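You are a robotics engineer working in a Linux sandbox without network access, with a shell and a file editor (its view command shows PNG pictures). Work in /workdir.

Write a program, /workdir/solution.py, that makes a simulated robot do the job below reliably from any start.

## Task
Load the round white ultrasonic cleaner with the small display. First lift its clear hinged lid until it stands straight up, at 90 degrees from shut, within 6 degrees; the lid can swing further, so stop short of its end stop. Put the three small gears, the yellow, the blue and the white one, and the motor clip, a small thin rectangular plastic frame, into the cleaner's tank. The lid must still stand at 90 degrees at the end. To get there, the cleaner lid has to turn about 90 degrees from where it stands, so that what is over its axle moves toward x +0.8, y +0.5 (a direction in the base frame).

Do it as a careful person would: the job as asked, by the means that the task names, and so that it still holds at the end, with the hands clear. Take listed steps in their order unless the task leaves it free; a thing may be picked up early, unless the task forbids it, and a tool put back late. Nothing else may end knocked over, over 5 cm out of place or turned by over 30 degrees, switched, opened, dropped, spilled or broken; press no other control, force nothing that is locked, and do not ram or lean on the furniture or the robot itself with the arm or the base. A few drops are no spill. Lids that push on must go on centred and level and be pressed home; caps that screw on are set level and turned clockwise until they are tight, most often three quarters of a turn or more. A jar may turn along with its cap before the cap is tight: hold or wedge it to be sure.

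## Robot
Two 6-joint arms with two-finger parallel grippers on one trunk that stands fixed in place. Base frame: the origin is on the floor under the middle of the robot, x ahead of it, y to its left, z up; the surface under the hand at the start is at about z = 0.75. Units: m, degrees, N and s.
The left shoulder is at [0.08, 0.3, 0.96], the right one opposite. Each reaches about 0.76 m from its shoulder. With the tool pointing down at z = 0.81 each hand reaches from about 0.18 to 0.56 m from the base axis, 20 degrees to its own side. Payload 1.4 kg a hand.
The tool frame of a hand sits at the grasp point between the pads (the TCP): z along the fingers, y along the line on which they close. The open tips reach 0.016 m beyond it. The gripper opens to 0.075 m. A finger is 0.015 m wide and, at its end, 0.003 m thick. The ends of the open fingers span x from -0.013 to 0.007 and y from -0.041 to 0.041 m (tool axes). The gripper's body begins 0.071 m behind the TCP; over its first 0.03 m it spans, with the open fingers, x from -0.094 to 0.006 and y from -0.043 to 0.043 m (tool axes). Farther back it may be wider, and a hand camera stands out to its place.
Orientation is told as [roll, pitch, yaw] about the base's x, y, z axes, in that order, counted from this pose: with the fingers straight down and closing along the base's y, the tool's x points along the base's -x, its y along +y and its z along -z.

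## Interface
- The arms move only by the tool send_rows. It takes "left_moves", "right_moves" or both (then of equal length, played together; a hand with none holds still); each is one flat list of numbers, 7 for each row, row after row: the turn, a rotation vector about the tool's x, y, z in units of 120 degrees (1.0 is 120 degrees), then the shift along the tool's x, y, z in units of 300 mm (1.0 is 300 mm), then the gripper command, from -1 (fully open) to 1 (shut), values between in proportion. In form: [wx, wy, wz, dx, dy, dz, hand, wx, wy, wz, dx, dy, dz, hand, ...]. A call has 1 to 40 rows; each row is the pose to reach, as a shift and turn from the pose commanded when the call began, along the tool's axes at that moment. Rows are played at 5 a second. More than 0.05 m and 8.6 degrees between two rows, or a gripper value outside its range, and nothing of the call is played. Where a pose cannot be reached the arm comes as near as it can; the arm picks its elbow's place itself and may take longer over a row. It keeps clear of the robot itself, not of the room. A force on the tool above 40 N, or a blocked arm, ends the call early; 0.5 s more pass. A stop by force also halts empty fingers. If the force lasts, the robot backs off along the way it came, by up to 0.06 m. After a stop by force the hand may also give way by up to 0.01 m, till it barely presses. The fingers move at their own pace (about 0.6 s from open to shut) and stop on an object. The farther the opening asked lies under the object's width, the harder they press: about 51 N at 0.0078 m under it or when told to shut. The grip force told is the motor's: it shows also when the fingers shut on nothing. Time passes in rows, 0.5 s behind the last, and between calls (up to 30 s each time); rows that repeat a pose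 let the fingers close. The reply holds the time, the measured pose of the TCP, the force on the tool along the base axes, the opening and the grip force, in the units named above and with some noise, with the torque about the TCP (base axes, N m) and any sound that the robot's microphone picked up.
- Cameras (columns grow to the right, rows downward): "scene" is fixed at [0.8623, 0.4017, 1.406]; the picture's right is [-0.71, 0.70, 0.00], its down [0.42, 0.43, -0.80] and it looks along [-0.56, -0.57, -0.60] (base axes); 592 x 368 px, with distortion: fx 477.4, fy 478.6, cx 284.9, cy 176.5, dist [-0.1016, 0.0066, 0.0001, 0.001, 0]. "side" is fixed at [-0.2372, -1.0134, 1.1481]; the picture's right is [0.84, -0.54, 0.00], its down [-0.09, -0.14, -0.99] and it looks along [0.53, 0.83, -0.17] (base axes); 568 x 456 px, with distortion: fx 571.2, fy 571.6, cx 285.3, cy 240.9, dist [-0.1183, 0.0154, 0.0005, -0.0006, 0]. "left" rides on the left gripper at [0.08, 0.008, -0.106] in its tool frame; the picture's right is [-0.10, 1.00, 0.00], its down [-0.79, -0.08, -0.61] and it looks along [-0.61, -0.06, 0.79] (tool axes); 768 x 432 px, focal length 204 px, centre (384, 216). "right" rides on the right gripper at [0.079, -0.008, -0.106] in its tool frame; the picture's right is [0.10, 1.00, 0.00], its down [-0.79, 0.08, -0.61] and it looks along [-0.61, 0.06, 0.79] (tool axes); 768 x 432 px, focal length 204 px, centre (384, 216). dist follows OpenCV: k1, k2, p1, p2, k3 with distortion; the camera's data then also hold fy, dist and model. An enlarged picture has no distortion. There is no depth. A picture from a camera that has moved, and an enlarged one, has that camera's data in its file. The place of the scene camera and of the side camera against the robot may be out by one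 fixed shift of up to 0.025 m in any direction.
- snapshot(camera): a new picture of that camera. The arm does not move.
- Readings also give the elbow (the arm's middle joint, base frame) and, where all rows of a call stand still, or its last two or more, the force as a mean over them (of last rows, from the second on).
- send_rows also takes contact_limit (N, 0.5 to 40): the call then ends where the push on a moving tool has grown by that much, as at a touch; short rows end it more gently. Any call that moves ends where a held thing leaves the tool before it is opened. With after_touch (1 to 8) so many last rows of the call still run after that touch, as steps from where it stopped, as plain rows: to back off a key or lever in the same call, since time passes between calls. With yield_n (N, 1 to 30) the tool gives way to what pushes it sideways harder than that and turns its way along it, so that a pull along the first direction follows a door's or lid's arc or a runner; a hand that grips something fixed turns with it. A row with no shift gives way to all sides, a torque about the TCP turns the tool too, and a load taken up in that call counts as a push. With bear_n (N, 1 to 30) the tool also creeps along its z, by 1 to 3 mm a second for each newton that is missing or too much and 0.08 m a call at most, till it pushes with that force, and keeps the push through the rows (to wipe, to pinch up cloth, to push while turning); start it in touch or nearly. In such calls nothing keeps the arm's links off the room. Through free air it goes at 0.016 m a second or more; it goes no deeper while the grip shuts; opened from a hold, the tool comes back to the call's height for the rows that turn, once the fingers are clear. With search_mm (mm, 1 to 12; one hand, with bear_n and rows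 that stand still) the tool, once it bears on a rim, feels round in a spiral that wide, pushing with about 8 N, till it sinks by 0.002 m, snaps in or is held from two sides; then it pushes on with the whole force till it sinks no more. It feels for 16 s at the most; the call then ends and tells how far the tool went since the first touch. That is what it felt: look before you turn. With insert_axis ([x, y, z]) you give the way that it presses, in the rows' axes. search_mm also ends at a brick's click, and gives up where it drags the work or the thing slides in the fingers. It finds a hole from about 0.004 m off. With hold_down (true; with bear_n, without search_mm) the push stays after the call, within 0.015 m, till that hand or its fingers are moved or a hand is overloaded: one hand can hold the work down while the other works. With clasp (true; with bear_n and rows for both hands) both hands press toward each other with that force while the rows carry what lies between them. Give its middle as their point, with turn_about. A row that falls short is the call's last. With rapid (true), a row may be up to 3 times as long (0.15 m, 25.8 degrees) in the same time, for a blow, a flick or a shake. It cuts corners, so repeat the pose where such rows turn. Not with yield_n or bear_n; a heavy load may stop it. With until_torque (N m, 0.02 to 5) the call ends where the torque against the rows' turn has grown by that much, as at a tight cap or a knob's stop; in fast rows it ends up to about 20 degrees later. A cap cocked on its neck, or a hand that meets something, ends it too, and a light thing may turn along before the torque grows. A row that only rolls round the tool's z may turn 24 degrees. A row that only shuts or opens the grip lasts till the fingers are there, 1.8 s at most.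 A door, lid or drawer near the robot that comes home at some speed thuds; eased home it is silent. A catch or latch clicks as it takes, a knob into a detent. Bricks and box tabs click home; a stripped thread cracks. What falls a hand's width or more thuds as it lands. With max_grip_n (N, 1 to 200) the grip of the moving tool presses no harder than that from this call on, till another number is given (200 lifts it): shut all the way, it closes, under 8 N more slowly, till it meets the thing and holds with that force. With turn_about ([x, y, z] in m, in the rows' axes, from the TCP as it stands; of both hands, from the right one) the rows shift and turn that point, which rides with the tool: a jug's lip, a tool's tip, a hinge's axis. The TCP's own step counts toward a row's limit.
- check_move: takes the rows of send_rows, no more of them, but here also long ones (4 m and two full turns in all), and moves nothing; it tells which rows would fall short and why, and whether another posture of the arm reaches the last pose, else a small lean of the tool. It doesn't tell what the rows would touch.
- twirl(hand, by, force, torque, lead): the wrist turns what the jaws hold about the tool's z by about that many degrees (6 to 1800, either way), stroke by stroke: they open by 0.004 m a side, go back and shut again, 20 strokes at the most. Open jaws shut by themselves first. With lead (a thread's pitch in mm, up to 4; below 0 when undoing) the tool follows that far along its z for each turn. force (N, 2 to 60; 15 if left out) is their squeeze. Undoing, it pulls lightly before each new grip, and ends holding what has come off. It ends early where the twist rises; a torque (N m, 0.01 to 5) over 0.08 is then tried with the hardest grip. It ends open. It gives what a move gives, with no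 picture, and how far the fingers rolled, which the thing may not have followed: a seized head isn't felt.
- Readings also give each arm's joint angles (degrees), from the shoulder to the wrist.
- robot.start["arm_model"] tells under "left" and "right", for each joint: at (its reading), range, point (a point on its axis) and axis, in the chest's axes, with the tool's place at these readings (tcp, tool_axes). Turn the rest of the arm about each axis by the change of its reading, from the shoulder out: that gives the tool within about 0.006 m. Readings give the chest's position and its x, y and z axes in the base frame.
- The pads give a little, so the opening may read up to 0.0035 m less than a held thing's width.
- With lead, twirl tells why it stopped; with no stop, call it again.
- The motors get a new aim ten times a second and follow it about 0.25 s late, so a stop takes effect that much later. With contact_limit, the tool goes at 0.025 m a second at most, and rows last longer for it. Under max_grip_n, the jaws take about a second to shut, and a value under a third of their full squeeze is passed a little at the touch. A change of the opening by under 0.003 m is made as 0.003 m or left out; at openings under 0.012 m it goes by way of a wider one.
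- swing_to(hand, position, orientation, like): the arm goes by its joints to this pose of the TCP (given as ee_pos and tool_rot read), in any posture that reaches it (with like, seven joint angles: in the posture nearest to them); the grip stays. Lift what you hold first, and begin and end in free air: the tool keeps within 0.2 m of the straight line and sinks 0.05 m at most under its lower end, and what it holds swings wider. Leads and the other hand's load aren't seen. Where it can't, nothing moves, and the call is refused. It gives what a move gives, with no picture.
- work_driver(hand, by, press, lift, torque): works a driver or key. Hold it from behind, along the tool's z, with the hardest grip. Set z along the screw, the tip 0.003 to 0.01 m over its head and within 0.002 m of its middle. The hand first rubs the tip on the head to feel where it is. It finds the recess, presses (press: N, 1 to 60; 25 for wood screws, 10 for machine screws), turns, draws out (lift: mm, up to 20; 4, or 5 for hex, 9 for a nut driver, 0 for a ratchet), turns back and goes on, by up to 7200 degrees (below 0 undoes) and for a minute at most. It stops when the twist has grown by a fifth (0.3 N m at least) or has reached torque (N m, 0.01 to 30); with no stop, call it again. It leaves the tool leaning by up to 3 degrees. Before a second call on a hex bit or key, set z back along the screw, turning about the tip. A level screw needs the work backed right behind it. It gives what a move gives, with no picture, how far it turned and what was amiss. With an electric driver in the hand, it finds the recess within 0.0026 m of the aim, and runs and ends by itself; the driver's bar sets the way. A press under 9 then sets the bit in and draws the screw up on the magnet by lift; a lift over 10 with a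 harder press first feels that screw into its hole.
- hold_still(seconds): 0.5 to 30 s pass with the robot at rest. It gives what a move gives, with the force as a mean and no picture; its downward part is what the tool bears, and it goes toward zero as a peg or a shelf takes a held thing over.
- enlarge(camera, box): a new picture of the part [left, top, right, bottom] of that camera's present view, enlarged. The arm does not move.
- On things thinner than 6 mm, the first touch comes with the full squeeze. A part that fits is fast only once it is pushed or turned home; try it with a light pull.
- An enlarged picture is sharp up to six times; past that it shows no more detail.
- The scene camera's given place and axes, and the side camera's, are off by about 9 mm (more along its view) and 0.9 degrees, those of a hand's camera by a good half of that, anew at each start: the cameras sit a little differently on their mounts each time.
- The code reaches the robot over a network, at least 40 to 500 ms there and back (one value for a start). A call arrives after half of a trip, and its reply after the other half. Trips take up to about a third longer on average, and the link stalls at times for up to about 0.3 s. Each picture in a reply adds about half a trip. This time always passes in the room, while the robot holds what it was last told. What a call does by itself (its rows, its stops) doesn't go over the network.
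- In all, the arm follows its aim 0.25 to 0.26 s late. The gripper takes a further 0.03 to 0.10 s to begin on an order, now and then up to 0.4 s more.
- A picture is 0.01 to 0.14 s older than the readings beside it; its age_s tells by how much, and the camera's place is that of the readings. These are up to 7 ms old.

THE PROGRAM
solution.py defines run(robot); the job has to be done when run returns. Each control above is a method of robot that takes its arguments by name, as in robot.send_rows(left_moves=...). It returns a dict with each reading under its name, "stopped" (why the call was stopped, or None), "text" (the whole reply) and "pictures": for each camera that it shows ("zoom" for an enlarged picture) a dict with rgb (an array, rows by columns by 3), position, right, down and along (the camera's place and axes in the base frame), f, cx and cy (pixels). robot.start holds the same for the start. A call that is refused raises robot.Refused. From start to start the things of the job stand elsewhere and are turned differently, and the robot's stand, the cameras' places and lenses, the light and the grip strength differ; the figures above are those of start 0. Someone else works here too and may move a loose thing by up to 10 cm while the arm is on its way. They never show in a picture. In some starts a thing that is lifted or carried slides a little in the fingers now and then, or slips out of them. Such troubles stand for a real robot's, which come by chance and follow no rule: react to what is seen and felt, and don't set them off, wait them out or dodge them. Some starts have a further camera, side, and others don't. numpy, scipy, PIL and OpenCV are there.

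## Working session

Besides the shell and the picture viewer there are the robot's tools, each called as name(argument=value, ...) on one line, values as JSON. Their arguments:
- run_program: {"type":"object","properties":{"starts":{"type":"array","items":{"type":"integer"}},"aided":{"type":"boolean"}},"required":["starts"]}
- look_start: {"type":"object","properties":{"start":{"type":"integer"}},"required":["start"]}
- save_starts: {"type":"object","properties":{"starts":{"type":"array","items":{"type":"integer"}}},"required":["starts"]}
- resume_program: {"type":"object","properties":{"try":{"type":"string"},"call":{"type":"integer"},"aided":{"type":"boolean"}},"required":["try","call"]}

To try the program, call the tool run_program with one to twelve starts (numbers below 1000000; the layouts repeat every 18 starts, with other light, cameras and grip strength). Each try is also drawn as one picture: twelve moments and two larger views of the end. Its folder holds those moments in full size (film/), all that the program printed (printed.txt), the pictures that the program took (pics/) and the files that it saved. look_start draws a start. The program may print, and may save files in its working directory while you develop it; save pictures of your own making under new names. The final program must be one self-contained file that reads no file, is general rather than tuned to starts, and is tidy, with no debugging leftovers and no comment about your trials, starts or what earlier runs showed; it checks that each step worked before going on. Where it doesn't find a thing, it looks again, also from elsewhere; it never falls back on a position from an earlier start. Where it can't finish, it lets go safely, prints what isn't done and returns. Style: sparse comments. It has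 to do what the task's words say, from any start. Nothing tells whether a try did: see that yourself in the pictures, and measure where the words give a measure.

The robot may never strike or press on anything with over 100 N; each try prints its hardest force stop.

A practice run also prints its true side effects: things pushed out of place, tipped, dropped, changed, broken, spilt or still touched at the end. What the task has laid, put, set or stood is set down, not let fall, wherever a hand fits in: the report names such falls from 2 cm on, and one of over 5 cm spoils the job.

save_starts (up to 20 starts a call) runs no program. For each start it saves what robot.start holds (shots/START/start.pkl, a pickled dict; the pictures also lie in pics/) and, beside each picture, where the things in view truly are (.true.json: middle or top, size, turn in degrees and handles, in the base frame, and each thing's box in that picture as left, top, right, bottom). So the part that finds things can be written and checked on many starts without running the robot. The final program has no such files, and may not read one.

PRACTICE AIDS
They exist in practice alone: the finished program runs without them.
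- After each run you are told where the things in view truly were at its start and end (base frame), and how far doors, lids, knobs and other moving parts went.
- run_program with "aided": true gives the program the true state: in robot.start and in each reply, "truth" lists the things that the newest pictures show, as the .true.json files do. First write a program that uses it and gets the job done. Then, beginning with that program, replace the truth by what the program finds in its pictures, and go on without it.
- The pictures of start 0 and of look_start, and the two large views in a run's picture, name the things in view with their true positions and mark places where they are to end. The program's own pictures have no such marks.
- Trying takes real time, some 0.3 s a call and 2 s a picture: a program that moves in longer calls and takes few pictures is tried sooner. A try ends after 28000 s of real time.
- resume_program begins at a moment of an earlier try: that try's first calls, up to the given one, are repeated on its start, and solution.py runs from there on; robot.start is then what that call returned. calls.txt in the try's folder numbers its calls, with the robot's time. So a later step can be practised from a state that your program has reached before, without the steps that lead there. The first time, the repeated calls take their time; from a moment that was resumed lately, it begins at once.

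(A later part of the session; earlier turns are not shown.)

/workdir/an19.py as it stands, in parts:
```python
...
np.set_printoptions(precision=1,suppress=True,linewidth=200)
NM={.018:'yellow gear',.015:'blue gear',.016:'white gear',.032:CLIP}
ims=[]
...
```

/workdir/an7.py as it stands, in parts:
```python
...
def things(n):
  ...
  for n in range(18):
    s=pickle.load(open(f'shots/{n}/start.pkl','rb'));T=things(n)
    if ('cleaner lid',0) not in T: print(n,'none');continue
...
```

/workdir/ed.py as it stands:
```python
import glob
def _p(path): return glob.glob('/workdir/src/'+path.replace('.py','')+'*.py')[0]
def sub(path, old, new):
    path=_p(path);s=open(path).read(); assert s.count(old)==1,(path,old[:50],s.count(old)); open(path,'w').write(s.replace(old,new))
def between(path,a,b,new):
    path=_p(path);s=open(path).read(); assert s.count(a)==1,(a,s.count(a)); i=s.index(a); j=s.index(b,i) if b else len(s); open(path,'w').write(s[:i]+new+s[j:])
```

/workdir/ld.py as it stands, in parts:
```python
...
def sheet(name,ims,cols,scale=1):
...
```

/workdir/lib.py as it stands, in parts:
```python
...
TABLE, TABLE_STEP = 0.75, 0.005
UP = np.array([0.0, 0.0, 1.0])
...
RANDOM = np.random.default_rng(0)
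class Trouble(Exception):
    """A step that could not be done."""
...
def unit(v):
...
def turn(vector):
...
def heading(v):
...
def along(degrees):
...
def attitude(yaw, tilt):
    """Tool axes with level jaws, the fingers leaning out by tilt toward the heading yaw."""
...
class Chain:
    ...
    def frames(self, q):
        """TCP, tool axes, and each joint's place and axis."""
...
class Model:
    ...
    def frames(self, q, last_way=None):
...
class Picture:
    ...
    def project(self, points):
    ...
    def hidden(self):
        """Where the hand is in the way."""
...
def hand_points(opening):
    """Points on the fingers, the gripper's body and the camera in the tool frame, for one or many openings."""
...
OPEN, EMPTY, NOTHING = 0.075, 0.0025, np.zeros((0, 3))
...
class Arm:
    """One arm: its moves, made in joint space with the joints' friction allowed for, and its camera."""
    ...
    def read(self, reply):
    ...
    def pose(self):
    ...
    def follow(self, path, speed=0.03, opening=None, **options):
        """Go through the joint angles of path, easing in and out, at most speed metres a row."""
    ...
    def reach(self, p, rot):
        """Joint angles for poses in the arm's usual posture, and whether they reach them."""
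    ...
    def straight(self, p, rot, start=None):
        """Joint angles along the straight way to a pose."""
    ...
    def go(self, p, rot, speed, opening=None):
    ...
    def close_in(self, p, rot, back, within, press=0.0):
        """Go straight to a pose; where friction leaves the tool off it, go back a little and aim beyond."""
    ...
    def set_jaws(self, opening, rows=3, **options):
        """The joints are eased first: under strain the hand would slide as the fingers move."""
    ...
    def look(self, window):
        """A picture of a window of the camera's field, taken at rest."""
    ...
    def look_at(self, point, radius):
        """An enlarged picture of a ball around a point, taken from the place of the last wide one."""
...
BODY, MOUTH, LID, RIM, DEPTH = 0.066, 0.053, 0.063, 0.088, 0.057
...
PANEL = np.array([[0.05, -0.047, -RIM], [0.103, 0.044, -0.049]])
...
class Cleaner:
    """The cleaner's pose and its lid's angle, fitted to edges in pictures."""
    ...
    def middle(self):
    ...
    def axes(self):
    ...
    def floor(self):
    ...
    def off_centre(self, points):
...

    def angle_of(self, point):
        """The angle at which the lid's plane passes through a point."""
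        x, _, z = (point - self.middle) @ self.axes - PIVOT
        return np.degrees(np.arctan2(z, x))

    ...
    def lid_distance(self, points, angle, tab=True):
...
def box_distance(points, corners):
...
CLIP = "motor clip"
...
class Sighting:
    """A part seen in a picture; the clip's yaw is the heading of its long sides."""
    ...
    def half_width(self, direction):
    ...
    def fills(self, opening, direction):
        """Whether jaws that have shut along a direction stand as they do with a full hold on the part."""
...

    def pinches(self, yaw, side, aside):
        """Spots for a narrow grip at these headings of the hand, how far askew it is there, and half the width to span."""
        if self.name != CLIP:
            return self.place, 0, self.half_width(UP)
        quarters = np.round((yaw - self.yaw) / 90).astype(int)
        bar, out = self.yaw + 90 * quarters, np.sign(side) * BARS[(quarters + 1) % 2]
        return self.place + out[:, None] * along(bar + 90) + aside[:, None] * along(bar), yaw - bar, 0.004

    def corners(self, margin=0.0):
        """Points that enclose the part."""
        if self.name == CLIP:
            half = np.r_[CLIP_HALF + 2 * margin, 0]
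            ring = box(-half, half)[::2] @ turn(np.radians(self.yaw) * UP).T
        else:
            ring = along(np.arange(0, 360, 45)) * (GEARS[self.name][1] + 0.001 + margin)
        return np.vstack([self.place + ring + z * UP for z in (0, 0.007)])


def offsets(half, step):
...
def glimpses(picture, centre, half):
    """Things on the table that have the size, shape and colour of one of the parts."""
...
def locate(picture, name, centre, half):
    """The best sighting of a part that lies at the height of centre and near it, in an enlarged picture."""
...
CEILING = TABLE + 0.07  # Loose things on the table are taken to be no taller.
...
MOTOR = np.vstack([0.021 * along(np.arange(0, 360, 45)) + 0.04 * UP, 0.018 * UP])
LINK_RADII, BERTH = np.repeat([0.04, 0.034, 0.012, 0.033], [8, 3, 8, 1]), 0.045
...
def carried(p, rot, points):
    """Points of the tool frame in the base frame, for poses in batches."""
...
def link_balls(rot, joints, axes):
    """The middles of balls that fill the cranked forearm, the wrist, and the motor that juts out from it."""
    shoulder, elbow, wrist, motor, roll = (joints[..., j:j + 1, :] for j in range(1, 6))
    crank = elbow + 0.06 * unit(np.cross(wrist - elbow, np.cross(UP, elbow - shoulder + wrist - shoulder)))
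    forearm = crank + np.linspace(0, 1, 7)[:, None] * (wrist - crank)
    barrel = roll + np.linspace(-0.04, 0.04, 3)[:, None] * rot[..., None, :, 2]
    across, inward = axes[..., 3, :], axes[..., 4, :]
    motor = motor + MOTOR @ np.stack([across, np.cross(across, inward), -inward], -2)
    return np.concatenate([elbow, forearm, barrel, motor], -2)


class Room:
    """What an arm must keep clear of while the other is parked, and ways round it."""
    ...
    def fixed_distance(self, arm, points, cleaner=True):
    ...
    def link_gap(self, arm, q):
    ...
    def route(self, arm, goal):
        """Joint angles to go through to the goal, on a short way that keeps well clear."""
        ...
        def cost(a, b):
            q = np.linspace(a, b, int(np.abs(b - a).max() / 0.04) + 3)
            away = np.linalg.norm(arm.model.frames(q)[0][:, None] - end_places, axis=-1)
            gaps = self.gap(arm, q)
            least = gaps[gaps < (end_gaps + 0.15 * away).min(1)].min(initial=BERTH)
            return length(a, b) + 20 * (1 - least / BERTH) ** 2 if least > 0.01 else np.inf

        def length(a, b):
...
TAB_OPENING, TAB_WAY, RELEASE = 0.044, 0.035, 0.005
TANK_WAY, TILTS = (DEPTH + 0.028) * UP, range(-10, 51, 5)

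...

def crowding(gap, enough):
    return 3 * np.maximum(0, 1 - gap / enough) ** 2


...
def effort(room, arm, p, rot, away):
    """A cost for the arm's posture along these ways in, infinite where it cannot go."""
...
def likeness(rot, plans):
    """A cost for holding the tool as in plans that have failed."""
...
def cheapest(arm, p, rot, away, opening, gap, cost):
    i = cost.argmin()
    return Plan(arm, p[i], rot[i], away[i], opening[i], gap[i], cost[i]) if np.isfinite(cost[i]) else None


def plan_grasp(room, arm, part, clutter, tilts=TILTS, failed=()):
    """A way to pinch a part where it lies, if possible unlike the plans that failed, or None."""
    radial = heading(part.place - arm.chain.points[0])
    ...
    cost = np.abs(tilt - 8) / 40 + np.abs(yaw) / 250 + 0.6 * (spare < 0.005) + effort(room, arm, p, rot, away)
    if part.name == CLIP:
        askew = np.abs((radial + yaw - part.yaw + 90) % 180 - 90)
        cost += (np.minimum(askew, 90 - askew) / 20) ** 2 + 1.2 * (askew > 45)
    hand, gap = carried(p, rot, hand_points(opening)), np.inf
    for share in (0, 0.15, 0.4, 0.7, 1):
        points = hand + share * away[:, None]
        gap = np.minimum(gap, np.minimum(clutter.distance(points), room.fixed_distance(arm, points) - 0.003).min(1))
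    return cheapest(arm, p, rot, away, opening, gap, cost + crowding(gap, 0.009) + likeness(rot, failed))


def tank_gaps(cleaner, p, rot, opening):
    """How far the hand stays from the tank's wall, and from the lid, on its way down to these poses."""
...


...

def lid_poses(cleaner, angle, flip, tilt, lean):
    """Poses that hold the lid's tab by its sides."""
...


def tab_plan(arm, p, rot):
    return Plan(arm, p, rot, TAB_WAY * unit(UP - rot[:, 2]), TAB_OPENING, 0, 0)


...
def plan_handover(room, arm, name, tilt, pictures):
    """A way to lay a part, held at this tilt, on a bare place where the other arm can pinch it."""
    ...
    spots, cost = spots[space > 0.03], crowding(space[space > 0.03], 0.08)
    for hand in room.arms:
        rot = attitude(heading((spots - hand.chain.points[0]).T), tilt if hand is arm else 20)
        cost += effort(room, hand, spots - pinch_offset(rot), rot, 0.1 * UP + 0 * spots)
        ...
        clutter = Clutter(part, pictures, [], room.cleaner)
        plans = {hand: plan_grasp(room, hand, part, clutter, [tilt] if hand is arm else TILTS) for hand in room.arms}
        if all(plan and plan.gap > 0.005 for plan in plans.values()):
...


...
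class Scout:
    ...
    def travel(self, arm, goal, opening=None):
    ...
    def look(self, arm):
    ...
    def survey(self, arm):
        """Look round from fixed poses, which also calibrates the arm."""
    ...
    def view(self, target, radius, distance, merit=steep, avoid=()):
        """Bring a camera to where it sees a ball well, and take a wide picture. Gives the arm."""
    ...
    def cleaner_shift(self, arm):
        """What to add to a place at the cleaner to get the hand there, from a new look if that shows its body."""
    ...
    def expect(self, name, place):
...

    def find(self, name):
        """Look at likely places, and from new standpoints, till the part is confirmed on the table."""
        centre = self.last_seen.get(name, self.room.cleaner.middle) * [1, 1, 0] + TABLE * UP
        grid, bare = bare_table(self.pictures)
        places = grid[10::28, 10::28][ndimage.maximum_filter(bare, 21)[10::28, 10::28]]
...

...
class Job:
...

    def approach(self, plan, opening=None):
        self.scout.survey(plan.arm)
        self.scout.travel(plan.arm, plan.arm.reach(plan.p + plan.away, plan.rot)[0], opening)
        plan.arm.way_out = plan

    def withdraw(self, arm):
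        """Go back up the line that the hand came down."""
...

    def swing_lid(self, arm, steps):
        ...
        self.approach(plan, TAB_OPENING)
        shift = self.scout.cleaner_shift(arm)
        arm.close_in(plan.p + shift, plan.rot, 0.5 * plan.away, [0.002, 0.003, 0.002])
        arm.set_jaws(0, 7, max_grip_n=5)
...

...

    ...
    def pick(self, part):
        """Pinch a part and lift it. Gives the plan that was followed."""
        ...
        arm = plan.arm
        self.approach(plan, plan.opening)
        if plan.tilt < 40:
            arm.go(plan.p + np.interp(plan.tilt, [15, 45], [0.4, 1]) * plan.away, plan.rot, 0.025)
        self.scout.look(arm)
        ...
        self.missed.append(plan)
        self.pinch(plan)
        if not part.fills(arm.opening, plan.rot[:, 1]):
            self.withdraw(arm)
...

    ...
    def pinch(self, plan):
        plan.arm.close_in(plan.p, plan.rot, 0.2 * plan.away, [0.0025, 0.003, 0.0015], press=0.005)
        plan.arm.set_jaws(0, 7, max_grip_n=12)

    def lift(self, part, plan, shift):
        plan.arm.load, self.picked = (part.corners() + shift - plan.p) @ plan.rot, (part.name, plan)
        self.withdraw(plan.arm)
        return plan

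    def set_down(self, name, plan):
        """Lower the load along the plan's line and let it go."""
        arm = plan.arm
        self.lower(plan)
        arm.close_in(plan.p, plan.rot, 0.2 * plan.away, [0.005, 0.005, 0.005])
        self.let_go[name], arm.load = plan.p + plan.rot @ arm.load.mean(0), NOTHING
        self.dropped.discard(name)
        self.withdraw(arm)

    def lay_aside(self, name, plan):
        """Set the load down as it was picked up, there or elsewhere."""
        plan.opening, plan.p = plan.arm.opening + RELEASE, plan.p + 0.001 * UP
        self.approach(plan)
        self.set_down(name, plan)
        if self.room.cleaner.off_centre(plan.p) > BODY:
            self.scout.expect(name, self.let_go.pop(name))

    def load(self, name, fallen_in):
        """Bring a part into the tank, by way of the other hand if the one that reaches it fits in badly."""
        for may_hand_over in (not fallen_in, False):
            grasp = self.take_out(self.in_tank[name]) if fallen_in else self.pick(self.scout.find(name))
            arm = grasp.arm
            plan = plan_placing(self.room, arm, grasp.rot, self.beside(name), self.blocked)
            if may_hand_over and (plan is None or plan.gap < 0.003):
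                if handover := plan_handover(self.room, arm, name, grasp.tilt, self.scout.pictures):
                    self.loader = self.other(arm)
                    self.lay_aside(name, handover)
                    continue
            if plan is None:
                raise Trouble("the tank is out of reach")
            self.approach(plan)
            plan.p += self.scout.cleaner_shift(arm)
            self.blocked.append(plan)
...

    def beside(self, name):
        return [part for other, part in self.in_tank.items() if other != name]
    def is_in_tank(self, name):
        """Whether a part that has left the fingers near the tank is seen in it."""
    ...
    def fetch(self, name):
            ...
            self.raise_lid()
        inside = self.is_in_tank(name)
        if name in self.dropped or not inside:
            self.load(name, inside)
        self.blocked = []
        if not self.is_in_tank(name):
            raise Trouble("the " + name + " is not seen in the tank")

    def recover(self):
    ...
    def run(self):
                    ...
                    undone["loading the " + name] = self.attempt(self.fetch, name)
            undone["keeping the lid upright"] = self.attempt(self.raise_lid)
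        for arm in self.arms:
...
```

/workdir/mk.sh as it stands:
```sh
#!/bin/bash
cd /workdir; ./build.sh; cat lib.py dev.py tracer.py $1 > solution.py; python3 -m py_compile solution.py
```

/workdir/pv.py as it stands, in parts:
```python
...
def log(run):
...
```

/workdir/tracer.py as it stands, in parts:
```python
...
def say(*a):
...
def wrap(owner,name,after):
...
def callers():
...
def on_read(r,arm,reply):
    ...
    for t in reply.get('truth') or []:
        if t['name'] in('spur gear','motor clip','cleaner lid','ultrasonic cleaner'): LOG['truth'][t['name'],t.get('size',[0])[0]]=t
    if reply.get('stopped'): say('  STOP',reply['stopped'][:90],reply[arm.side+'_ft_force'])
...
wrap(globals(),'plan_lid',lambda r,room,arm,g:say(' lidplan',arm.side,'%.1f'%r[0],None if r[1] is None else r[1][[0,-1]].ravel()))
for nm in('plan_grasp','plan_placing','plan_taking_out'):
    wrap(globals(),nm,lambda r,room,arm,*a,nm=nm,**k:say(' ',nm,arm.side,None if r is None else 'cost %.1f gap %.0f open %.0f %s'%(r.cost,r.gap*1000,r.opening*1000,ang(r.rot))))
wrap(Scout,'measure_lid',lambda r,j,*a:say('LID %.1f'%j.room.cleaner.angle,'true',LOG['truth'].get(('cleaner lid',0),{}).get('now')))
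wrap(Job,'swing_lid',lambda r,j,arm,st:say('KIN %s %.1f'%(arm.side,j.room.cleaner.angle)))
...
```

```bash
cd /workdir; cp -r src src_019; cat > /tmp/e.py <<'E'
from ed import *
between('f_parts','    def pinches(','    def corners(','')
sub('g_room','''    across, inward = axes[..., 3, :], axes[..., 4, :]
    motor = motor + MOTOR @ np.stack([across, np.cross(across, inward), -inward], -2)''','''    across, outward = axes[..., 3, :], axes[..., 4, :]
    outward = outward * np.sign(((motor - roll)[..., 0, :] * outward).sum(-1, keepdims=True))
    motor = motor + MOTOR @ np.stack([across, np.cross(across, outward), outward], -2)''')
sub('e_cleaner','''    def angle_of(self, point):''','''    def passage(self, path):
        """The length of a path of points, along the first axis, that runs above the cleaner."""
        local = ((path[1:] + path[:-1]) / 2 - self.middle) @ self.axes * [1, 1, 0] + PANEL.mean(0) * UP
        above = (np.hypot(local[..., 0], local[..., 1]) < BODY) | (box_distance(local, PANEL) < 0)
        return (above * np.linalg.norm(np.diff(path, axis=0), axis=-1)).sum(0)

    def angle_of(self, point):''')
sub('g_room','''            away = np.linalg.norm(arm.model.frames(q)[0][:, None] - end_places, axis=-1)
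            gaps = self.gap(arm, q)
            least = gaps[gaps < (end_gaps + 0.15 * away).min(1)].min(initial=BERTH)
            return length(a, b) + 20 * (1 - least / BERTH) ** 2 if least > 0.01 else np.inf
''','''            p, rot, _, _ = arm.model.frames(q)
            away, gaps = np.linalg.norm(p[:, None] - end_places, axis=-1), self.gap(arm, q)
            least = gaps[gaps < (end_gaps + 0.15 * away).min(1)].min(initial=BERTH)
            risk = 40 * self.cleaner.passage(p + rot @ arm.load.mean(0)) if len(arm.load) else 0
            return length(a, b) + risk + 20 * (1 - least / BERTH) ** 2 if least > 0.01 else np.inf
''')
between('h_plans','TANK_WAY, TILTS','def crowding','''TANK_WAY, OVER_RIM, TILTS = (DEPTH + 0.028) * UP, 0.01, range(-10, 51, 5)


class Plan:
    """A pose of the tool, reached by way of some offsets from it and left along a straight line to p + away."""

    def __init__(self, arm, p, rot, away, opening, gap):
        self.arm, self.p, self.rot, self.away = arm, p, rot, away
        self.opening, self.gap, self.way = opening, gap, [away, 0.3 * away]

    @property
    def tilt(self):
        return np.degrees(np.arctan2(-self.rot[2, 0], -self.rot[2, 2]))


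''')
sub('h_plans','opening[i], gap[i], cost[i])','opening[i], gap[i])')
sub('h_plans','TAB_OPENING, 0, 0)','TAB_OPENING, 0)')
between('h_plans','def tank_gaps(','def lid_poses(','''def tank_gaps(cleaner, points, offsets):
    """How far sets of points stay from the tank's wall, and from the lid, when shifted by each of the offsets."""
    gaps = []
    for offset in offsets:
        at = points + offset[..., None, :]
        at[..., 2] = np.maximum(at[..., 2], cleaner.floor[2] + 0.015)
        gaps.append([cleaner.distance(at, lid=False).min(1), cleaner.lid_distance(at, cleaner.angle).min(1)])
    return np.min(gaps, 0)


def plan_placing(room, arm, held, taken, failed):
    """A way to set the load, picked up with the tool's axes at held, on the tank's floor beside the parts taken."""
    cleaner, opening, load = room.cleaner, arm.opening + RELEASE, arm.load
    hand, centre = hand_points(opening), load.mean(0)
    radial, size = heading(cleaner.middle - arm.chain.points[0]), np.linalg.norm(load - centre, axis=1).mean()
    low, high = np.array([[radial - 120, -5, -0.4, -0.036, -0.036, 0.003], [radial + 120, 55, 0.4, 0.036, 0.036, 0.014]])
    tried = RANDOM.uniform(low, high, (3000, 6))
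    for spread in (0.1, 0.06, 0.035, 0.02, 0):
        yaw, tilt, lean, x, y, drop = tried.T
        rot = attitude(yaw, tilt) @ turn(lean[:, None] * [1, 0, 0])
        spot = cleaner.floor + np.c_[x, y, 0 * x] @ cleaner.axes.T
        height = np.maximum(drop - (hand @ rot[:, 2].T).min(0), 0.001 - (load @ rot[:, 2].T).min(0))
        p = spot - (rot @ centre) * [1, 1, 0] + height[:, None] * UP
        away = TANK_WAY + 0 * p
        gap, lid_gap = tank_gaps(cleaner, carried(p, rot, hand), np.outer([0, 0.3, 0.6, 1], TANK_WAY))
        extent = cleaner.off_centre(carried(p, rot, load)).max(1)
        fall, slant = height + rot[:, 2] @ centre, np.arccos(np.clip(rot[:, 2] @ held[2], -1, 1))
        cost = slant + (fall / 0.016) ** 2 + (fall / 0.016) ** 6 - 10 * np.hypot(x, y) + crowding(MOUTH - extent, 0.01)
        cost += crowding(gap, 0.014) + crowding(lid_gap, 0.025) + 5 * (np.minimum(gap, lid_gap) < 0.003)
        cost += likeness(rot, failed)
        for other in taken:
            apart = (spot - other.place) * [1, 1, 0]
            overlap = size + other.half_width(unit(apart)) + 0.002 - np.linalg.norm(apart, axis=1)
            cost += 0.006 / size ** 2 * np.maximum(0, overlap)
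        best, rest = np.split(np.argsort(cost), [400])
        cost[best] += effort(room, arm, p[best], rot[best], away[best])
        cost[rest] = np.inf
        tried = np.repeat(tried[np.argsort(cost)[:40]], 20, 0)
        tried = np.clip(tried + spread * (high - low) * RANDOM.normal(size=tried.shape), low, high)
    gap = np.minimum(gap, lid_gap)
    return cheapest(arm, p, rot, away, opening + 0 * gap, gap, np.where(gap > 0.001, cost, np.inf))


def way_over_rim(room, plan):
    """Offsets that bring the load from beside the cleaner low over its rim, and soon down, to a plan's pose."""
    arm, cleaner, n = plan.arm, room.cleaner, 500
    points = carried(plan.p, plan.rot, np.vstack([hand_points(arm.opening), arm.load]))
    (p, rot), spot = arm.pose(), plan.p + plan.rot @ arm.load.mean(0)
    level = (cleaner.middle - spot) * [1, 1, 0] + (cleaner.middle[2] + OVER_RIM - points[:, 2].min()) * UP
    side, foot = RANDOM.uniform(0, 360, n), np.tile(0.015 * UP, (n, 1))
    outside = level + (BODY + 0.03) * along(side)
    inside = level + RANDOM.uniform(0, 0.04, (n, 1)) * along(RANDOM.normal(side, 30))
    gap, lid_gap = tank_gaps(cleaner, points, [*np.linspace(outside, inside, 5), *np.linspace(inside, foot, 8)[1:-1]])
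    legs = p + rot @ arm.load.mean(0) - spot + 0 * foot, outside, inside, 0.7 * inside + 0.3 * foot
    risk = cleaner.passage(spot + np.concatenate([np.linspace(a, b, 30) for a, b in zip(legs, legs[1:])]))
    cost = 40 * risk + crowding(gap, 0.014) + crowding(lid_gap, 0.025)
    cost[np.minimum(gap, lid_gap) < min(plan.gap, 0.006)] = np.inf
    best = np.argsort(cost)[:100]
    cost = cost[best] + sum(effort(room, arm, plan.p + a[best], plan.rot[None], (b - a)[best]) / 2
                            for a, b in ((foot, inside), (inside, outside)))
    i = best[cost.argmin()]
    return [outside[i], inside[i], foot[i]] if np.isfinite(cost.min()) else plan.way


''')
sub('h_plans','[tilt] if hand is arm else TILTS) for hand in room.arms}','tilts[hand]) for hand in room.arms}')
sub('h_plans','''    for hand in room.arms:
        rot = attitude(heading((spots - hand.chain.points[0]).T), tilt if hand is arm else 20)''','''    tilts = {hand: tilt - np.array([0, 8, 16]) * (tilt > 20) if hand is arm else TILTS for hand in room.arms}
    for hand in room.arms:
        rot = attitude(heading((spots - hand.chain.points[0]).T), np.median(tilts[hand]))''')
between('i_job','    def approach(self','    def withdraw','''    def approach(self, plan, opening=None):
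        self.scout.survey(plan.arm)
        self.scout.travel(plan.arm, plan.arm.reach(plan.p + plan.way[0], plan.rot)[0], opening)

''')
sub('i_job','''        shift = self.scout.cleaner_shift(arm)
        arm.close_in(plan.p + shift, plan.rot, 0.5''','''        shift, arm.way_out = self.scout.cleaner_shift(arm), plan
        arm.close_in(plan.p + shift, plan.rot, 0.5''')
sub('i_job','''        self.approach(plan, plan.opening)
        if plan.tilt < 40:''','''        self.approach(plan, plan.opening)
        arm.way_out = plan
        if plan.tilt < 40:''')
between('i_job','        self.pinch(plan)\n        if not part.fills','    def beside(self','''        arm.close_in(plan.p, plan.rot, 0.2 * plan.away, [0.0025, 0.003, 0.0015], press=0.005)
        arm.set_jaws(0, 7, max_grip_n=12)
        if not part.fills(arm.opening, plan.rot[:, 1]):
            self.withdraw(arm)
            self.scout.look(arm)
            raise Trouble("the fingers missed the " + part.name)
        arm.load, self.picked, self.missed = (part.corners() + shift - plan.p) @ plan.rot, (part.name, plan), []
        self.withdraw(arm)
        return plan

    def set_down(self, name, plan):
        """Lower the load along the plan's way and let it go."""
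        arm, path = plan.arm, [plan.arm.q]
        for offset in plan.way[1:]:
            path += list(arm.straight(plan.p + offset, plan.rot, path[-1]))
        arm.way_out = plan
        arm.follow(path[1:], 0.015)
        if np.linalg.norm(plan.p + plan.way[-1] - arm.pose()[0]) > 0.012:
            raise Trouble("something is in the hand's way")
        arm.close_in(plan.p, plan.rot, 0.2 * plan.away, [0.005, 0.005, 0.005])
        self.let_go[name], arm.load = plan.p + plan.rot @ arm.load.mean(0), NOTHING
        self.dropped.discard(name)
        self.withdraw(arm)

    def lay_aside(self, name, plan):
        """Set the load down as it was picked up, there or elsewhere."""
        plan.opening, plan.p = plan.arm.opening + RELEASE, plan.p + 0.001 * UP
        self.approach(plan)
        self.set_down(name, plan)
        self.scout.expect(name, self.let_go.pop(name))

    def load(self, name):
        """Bring a part into the tank, by way of the other hand if the one that reaches it fits in badly."""
        for may_hand_over in (True, False):
            grasp = self.pick(self.scout.find(name))
            arm = grasp.arm
            plan = plan_placing(self.room, arm, grasp.rot, self.beside(name), self.blocked)
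            if may_hand_over and (plan is None or plan.gap < 0.003):
                if handover := plan_handover(self.room, arm, name, grasp.tilt, self.scout.pictures):
                    self.loader = self.other(arm)
                    self.lay_aside(name, handover)
                    continue
            if plan is None:
                raise Trouble("the tank is out of reach")
            plan.way = way_over_rim(self.room, plan)
            self.approach(plan)
            plan.p += self.scout.cleaner_shift(arm)
            self.blocked.append(plan)
            return self.set_down(name, plan)

''')
between('i_job','        inside = self.is_in_tank(name)','        self.blocked = []','''        if not self.is_in_tank(name):
            self.load(name)
''')
sub('i_job','''            undone["keeping the lid upright"]''','''            for name in self.dropped & set(self.in_tank):
                undone["setting the " + name + " down"] = "it slipped from the fingers into the tank"
            undone["keeping the lid upright"]''')
E
python3 /tmp/e.py; python3 - <<'E'
s=open('/workdir/tracer.py').read()
s=s.replace("('plan_grasp','plan_placing','plan_taking_out')","('plan_grasp','plan_placing')").replace("'cost %.1f gap %.0f open %.0f %s'%(r.cost,","'gap %.0f open %.0f %s'%(")
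s=s.replace("wrap(Scout,'measure_lid'","wrap(globals(),'way_over_rim',lambda r,room,plan:say('  way',np.array(r).ravel()*1000))\n_follow=Arm.follow\ndef follow(arm,path,speed=0.03,opening=None,**k):\n    _follow(arm,path,speed,opening,**k)\n    if callers().startswith('set_down') or sys._getframe(1).f_code.co_name=='set_down': say('   entry miss',(arm.model.frames(path[-1])[0]-arm.pose()[0])*1000,arm.reply[arm.side+'_ft_force'])\nArm.follow=follow\nwrap(Scout,'measure_lid'")
open('/workdir/tracer.py','w').write(s)
E
./mk.sh; cat > t37.py <<'E'
import sys,types,time
from an7 import *
np.set_printoptions(precision=0,suppress=True,linewidth=220)
NM={.018:'yellow gear',.015:'blue gear',.016:'white gear',.032:CLIP}
class NoClutter:
    def distance(s,p): return 1+0*p[...,0]
for n in map(int,sys.argv[1:]):
    s=pickle.load(open(f'shots/{n}/start.pkl','rb'));T=things(n);rb=types.SimpleNamespace(start=s)
    arms=[Arm(rb,'right'),Arm(rb,'left')];room=Room(arms)
    l=T['cleaner lid',0];piv=np.array(l['pivot']);u=unit((np.array(l['handles'][0])-piv)*[1,1,0])
    c=Cleaner(piv+.069*u,0.);c.pose[5]=np.radians(heading(u));room.cleaner=c
    c.angle=90.;taken=[];out=[]
    for key,th in sorted(T.items(),key=lambda kv:[.018,.015,.016,.032].index(kv[0][1]) if kv[0][1] in NM else 9):
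        if key[0] not in('spur gear','motor clip'):continue
        part=Sighting(NM[key[1]],np.r_[th['centre'][:2],TABLE],1,th['yaw']+90)
        for a in arms:
            g=plan_grasp(room,a,part,NoClutter())
            if g is None: continue
            a.opening,a.load=2*part.half_width(g.rot[:,1]),(part.corners()-g.p)@g.rot;a.q=a.reach(g.p+g.away,g.rot)[0]
            pl=plan_placing(room,a,g.rot,taken,[])
            if pl is None: out.append('none');continue
            t=time.time();w=way_over_rim(room,pl);t1=time.time()
            goal=a.reach(pl.p+w[0],pl.rot)[0];r=room.route(a,goal);t2=time.time()
            q=np.vstack([np.linspace(x,y,40) for x,y in zip([a.q]+r,r)]);p,R=a.model.frames(q)[:2];tr=p+R@a.load.mean(0)
            spot=pl.p+pl.rot@a.load.mean(0);ww=np.vstack([np.linspace(x,y,30) for x,y in zip(w,w[1:])]);path=spot+ww
            pts=carried(pl.p,pl.rot,np.vstack([hand_points(a.opening),a.load]))
            gp=tank_gaps(c,pts[None],ww[:,None]).ravel();lk=room.link_gap(a,a.reach(pl.p+ww,pl.rot)[0]).min()
            high=(c.off_centre(path)<MOUTH)&(path[:,2]-.787>.05);ex=(np.linalg.norm(np.diff(path,axis=0),axis=1)*high[1:]).sum()
            out.append('%s%d g%.0f/%.0f lid%.0f lk%.0f high%.0f tr%.0f+%.0f(%d) s%.0f %.0fs'%(part.name[0],len(w),pl.gap*1e3,gp[0]*1e3,gp[1]*1e3,lk*1e3,ex*1e3,1e3*c.passage(tr),1e3*np.linalg.norm(np.diff(tr,axis=0),axis=1).sum(),len(r),heading((path[0]-c.middle)@c.axes),t2-t))
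            taken.append(Sighting(part.name,spot,0));break
    print(n,' | '.join(out),flush=True)
E
(python3 t37.py 0 1 2 3 4 5 6 7 8 > /tmp/a.txt 2>&1 &  python3 t37.py 9 10 11 12 13 14 15 16 17 > /tmp/b.txt 2>&1; wait); cat /tmp/a.txt /tmp/b.txt
```

```text
0 y3 g8/10 lid29 lk17 high40 tr0+204(2) s104 1s | b3 g7/10 lid24 lk19 high36 tr0+201(2) s82 1s | w3 g6/10 lid21 lk18 high45 tr0+195(2) s100 2s | m3 g7/8 lid28 lk16 high54 tr0+288(1) s97 0s
1 y3 g7/10 lid20 lk20 high41 tr0+175(2) s63 1s | b3 g7/10 lid25 lk21 high37 tr0+242(2) s91 2s | w3 g7/9 lid22 lk26 high50 tr0+224(2) s69 2s | m3 g6/10 lid21 lk20 high52 tr0+340(2) s101 1s
2 y3 g11/10 lid25 lk26 high37 tr0+329(2) s84 1s | b3 g8/10 lid25 lk26 high41 tr0+231(2) s91 1s | w3 g8/10 lid24 lk26 high37 tr0+92(1) s79 1s | m3 g7/10 lid25 lk23 high54 tr0+229(1) s91 0s
3 y3 g9/10 lid23 lk18 high39 tr0+90(1) s80 1s | b3 g7/10 lid35 lk18 high43 tr0+181(2) s100 1s | w3 g7/10 lid22 lk18 high46 tr0+244(2) s72 1s | m3 g5/9 lid24 lk16 high54 tr0+251(2) s65 1s
4 y3 g7/10 lid26 lk21 high41 tr0+179(2) s84 1s | b3 g7/10 lid23 lk23 high40 tr0+232(2) s78 1s | w3 g6/9 lid24 lk31 high46 tr0+218(2) s65 2s | m3 g7/7 lid22 lk20 high56 tr0+200(2) s-89 2s
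5 y3 g11/10 lid22 lk36 high41 tr0+208(2) s-74 1s | b3 g8/10 lid23 lk25 high40 tr0+270(2) s-60 2s | w3 g8/10 lid22 lk39 high43 tr0+296(2) s-97 2s | m3 g6/9 lid20 lk29 high55 tr0+242(2) s-89 2s
6 y3 g11/10 lid23 lk25 high36 tr0+208(3) s88 1s | b3 g9/10 lid23 lk24 high39 tr0+265(2) s75 1s | w3 g9/10 lid22 lk28 high42 tr0+160(2) s87 1s | m3 g6/10 lid25 lk26 high52 tr0+124(1) s81 1s
7 y3 g7/10 lid24 lk22 high42 tr0+200(2) s82 2s | b3 g7/9 lid24 lk23 high37 tr0+194(2) s88 2s | w3 g7/10 lid24 lk21 high44 tr0+243(2) s99 2s | m3 g5/9 lid13 lk17 high55 tr12+320(2) s-46 2s
8 y3 g7/10 lid30 lk23 high41 tr0+230(2) s96 1s | b2 g7/10 lid23 lk30 high41 tr90+320(2) s-157 2s | w3 g8/10 lid21 lk22 high38 tr0+277(2) s85 1s | m3 g7/8 lid26 lk22 high54 tr0+211(2) s50 1s
9 y3 g7/10 lid26 lk24 high41 tr0+102(1) s103 0s | b3 g8/10 lid23 lk22 high35 tr0+260(2) s97 1s | w3 g9/10 lid27 lk21 high40 tr0+153(2) s88 1s | m3 g5/8 lid25 lk23 high54 tr0+261(2) s77 2s
10 y3 g9/10 lid28 lk23 high40 tr0+137(2) s71 2s | b3 g8/10 lid16 lk28 high45 tr0+213(2) s52 2s | w3 g7/10 lid22 lk23 high42 tr0+263(2) s87 2s | m3 g7/8 lid26 lk25 high58 tr0+163(2) s69 1s
11 y3 g8/10 lid22 lk24 high42 tr0+135(2) s81 2s | b3 g5/9 lid26 lk23 high33 tr0+265(2) s96 2s | w3 g6/10 lid23 lk25 high47 tr0+281(2) s70 1s | m3 g6/8 lid22 lk23 high57 tr0+273(2) s65 1s
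12 y3 g8/10 lid25 lk24 high41 tr0+210(2) s62 1s | b3 g8/10 lid22 lk26 high38 tr0+198(2) s109 1s | w3 g7/10 lid21 lk22 high34 tr0+269(2) s101 1s | m3 g5/10 lid24 lk26 high53 tr0+158(1) s49 1s
13 y3 g7/10 lid26 lk21 high38 tr0+199(2) s105 1s | b3 g7/10 lid23 lk23 high41 tr0+282(2) s-73 2s | w3 g5/7 lid22 lk26 high37 tr0+235(2) s89 2s | m3 g6/8 lid27 lk20 high57 tr0+276(2) s44 2s
14 y3 g10/10 lid13 lk28 high39 tr0+176(2) s94 1s | b3 g11/10 lid24 lk36 high33 tr0+397(3) s88 1s | w2 g9/19 lid22 lk31 high37 tr160+390(3) s-95 3s | none
15 y3 g7/10 lid20 lk19 high40 tr0+214(2) s71 1s | b3 g7/10 lid22 lk17 high43 tr0+315(2) s93 1s | w3 g6/9 lid26 lk22 high41 tr0+162(2) s84 1s | m3 g4/10 lid31 lk13 high48 tr0+303(2) s84 1s
16 y3 g8/10 lid23 lk21 high36 tr0+212(2) s89 2s | b3 g8/10 lid25 lk21 high47 tr0+118(2) s87 1s | w3 g6/8 lid24 lk20 high37 tr0+218(2) s88 1s | m3 g7/7 lid22 lk25 high57 tr0+295(2) s75 2s
17 y3 g7/10 lid28 lk23 high37 tr0+219(2) s93 1s | b3 g7/10 lid24 lk20 high42 tr0+41(1) s101 1s | w3 g5/8 lid22 lk27 high46 tr0+170(2) s84 2s | m3 g5/10 lid19 lk18 high55 tr0+156(2) s57 1s
```

```bash
cd /workdir; cat > /tmp/e.py <<'E'
from ed import *
between('h_plans','    cost[np.minimum(gap, lid_gap) < min(plan.gap, 0.006)]','def lid_poses(','''    cost += sum(effort(room, arm, plan.p + a, plan.rot[None], b - a) for a, b in ((foot, inside), (inside, outside))) / 2
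    cost[np.minimum(gap, lid_gap) < min(plan.gap, 0.006)] = np.inf
    i = cost.argmin()
    return [outside[i], inside[i], foot[i]] if np.isfinite(cost[i]) else plan.way


''')
sub('h_plans','cleaner, n = plan.arm, room.cleaner, 500','cleaner, n = plan.arm, room.cleaner, 400')
sub('h_plans','''    if part.name == CLIP:
        askew = np.abs((radial + yaw - part.yaw + 90) % 180 - 90)
        cost += (np.minimum(askew, 90 - askew) / 20) ** 2 + 1.2 * (askew > 45)
''','''    askew = np.abs((radial + yaw - part.yaw + 90) % 180 - 90)
    if part.name == CLIP:
        cost += (np.minimum(askew, 90 - askew) / 20) ** 2 + 1.2 * (askew > 45)
    elif part.place[2] > CEILING:
        cost += (askew / 20) ** 2
''')
sub('h_plans','''        gap = np.minimum(gap, np.minimum(clutter.distance(points), room.fixed_distance(arm, points) - 0.003).min(1))
''','''        gap = np.minimum(gap, clutter.distance(points).min(1))
        points[..., 2] = np.maximum(points[..., 2], part.place[2] + 0.009)
        gap = np.minimum(gap, room.fixed_distance(arm, points).min(1) - 0.003)
''')
sub('i_job','''    def find(self, name):
        """Look at likely places, and from new standpoints, till the part is confirmed on the table."""
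        centre = self.last_seen.get(name, self.room.cleaner.middle) * [1, 1, 0] + TABLE * UP
''','''    def find_on_rim(self, name):
        """The part, if it has come to lie on the cleaner's rim; a gear's yaw there is its heading from the middle."""
        cleaner = self.room.cleaner
        picture = self.view(cleaner.middle, 0.075, 0.22, overhead).look_at(cleaner.middle, 0.085 if name == CLIP else 0.075)
        spots = cleaner.middle + (MOUTH + BODY) / 2 * along(np.arange(0, 360, 20))
        part = max((locate(picture, name, spot, 0.012) for spot in spots), key=lambda part: part.score)
        part.picture = picture
        if name != CLIP:
            part.yaw = heading(part.place - cleaner.middle)
        return part if part.score > (1.0 if name == CLIP else 0.45) else None

    def find(self, name):
        """Look at likely places, and from new standpoints, till the part is confirmed on the table."""
        centre = self.last_seen.get(name, self.room.cleaner.middle) * [1, 1, 0] + TABLE * UP
        if name in self.fallen and self.room.cleaner.off_centre(centre) < 0.12 and (part := self.find_on_rim(name)):
            return part
''')
E
python3 /tmp/e.py; ./mk.sh; cat > t38.py <<'E'
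from pv import *
L=log('019_start87');P=L['pics']
spot=np.array([.2518,-.19,TABLE]);ims=[]
for i,e in enumerate(P[:84]):
    p=e[1]
    if e[0].startswith('look_at'): continue
    uv=p.project(spot);l=(spot-p.view.place)@p.view.axes
    if l[2]>0 and 0<uv[0]<768 and 0<uv[1]<432:
        g=[h for h in glimpses(p,p.view.place+.2*p.view.axes[:,2],.25) if h.name==CLIP]
        print(i,e[0][:30],uv.round(),'hidden',p.hidden[int(uv[1]),int(uv[0])],'d%.0f'%(np.linalg.norm(l)*1e3),[(round(float(h.score),2),round(np.linalg.norm(h.place-spot)*1e3)) for h in g])
        im=p.rgb.copy();cv2.circle(im,tuple(uv.astype(int)),45,(255,0,0),1);cv2.putText(im,str(i),(5,30),0,1,(255,0,0),2);ims.append(im)
sheet('a',ims[:6],2,.8)
E
python3 t38.py
```

```text
1 survey<find_cleaner<attempt [539.  93.] hidden False d310 [(0.55, 1)]
2 survey<find_cleaner<attempt [381. 114.] hidden False d310 []
20 look<view<find_in_tank [178. 332.] hidden False d385 []
24 look<view<choose_grasp [621.   4.] hidden False d270 [(0.37, 2)]
26 look<view<choose_grasp [504. 283.] hidden False d330 []
31 look<view<find_in_tank [145. 307.] hidden False d366 []
35 survey<approach<take_out [ 96. 280.] hidden False d495 []
36 survey<approach<take_out [109. 116.] hidden False d374 [(0.49, 0)]
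44 look<view<find [659. 238.] hidden False d331 []
49 look<view<find_in_tank [643. 190.] hidden False d369 []
52 look<view<find [662. 215.] hidden False d384 []
53 look<view<find [597. 245.] hidden False d350 []
54 look<view<find [732. 102.] hidden False d352 []
56 look<view<find [  5. 319.] hidden False d418 []
57 look<view<find [237. 246.] hidden False d285 []
59 look<view<find [ 93. 406.] hidden False d463 []
64 look<view<find [274. 179.] hidden False d260 []
65 look<view<find [261. 298.] hidden False d395 []
71 look<view<find [613. 107.] hidden False d306 []
72 look<view<find [682. 127.] hidden False d380 []
75 look<view<find [217. 255.] hidden False d310 [(0.49, 1)]
77 look<view<find [112. 379.] hidden False d479 []
79 look<view<find [507.  38.] hidden False d267 []
81 look<view<find [464. 228.] hidden False d267 [(0.65, 1)]
82 look<view<find [327. 140.] hidden False d240 [(0.36, 1)]
```

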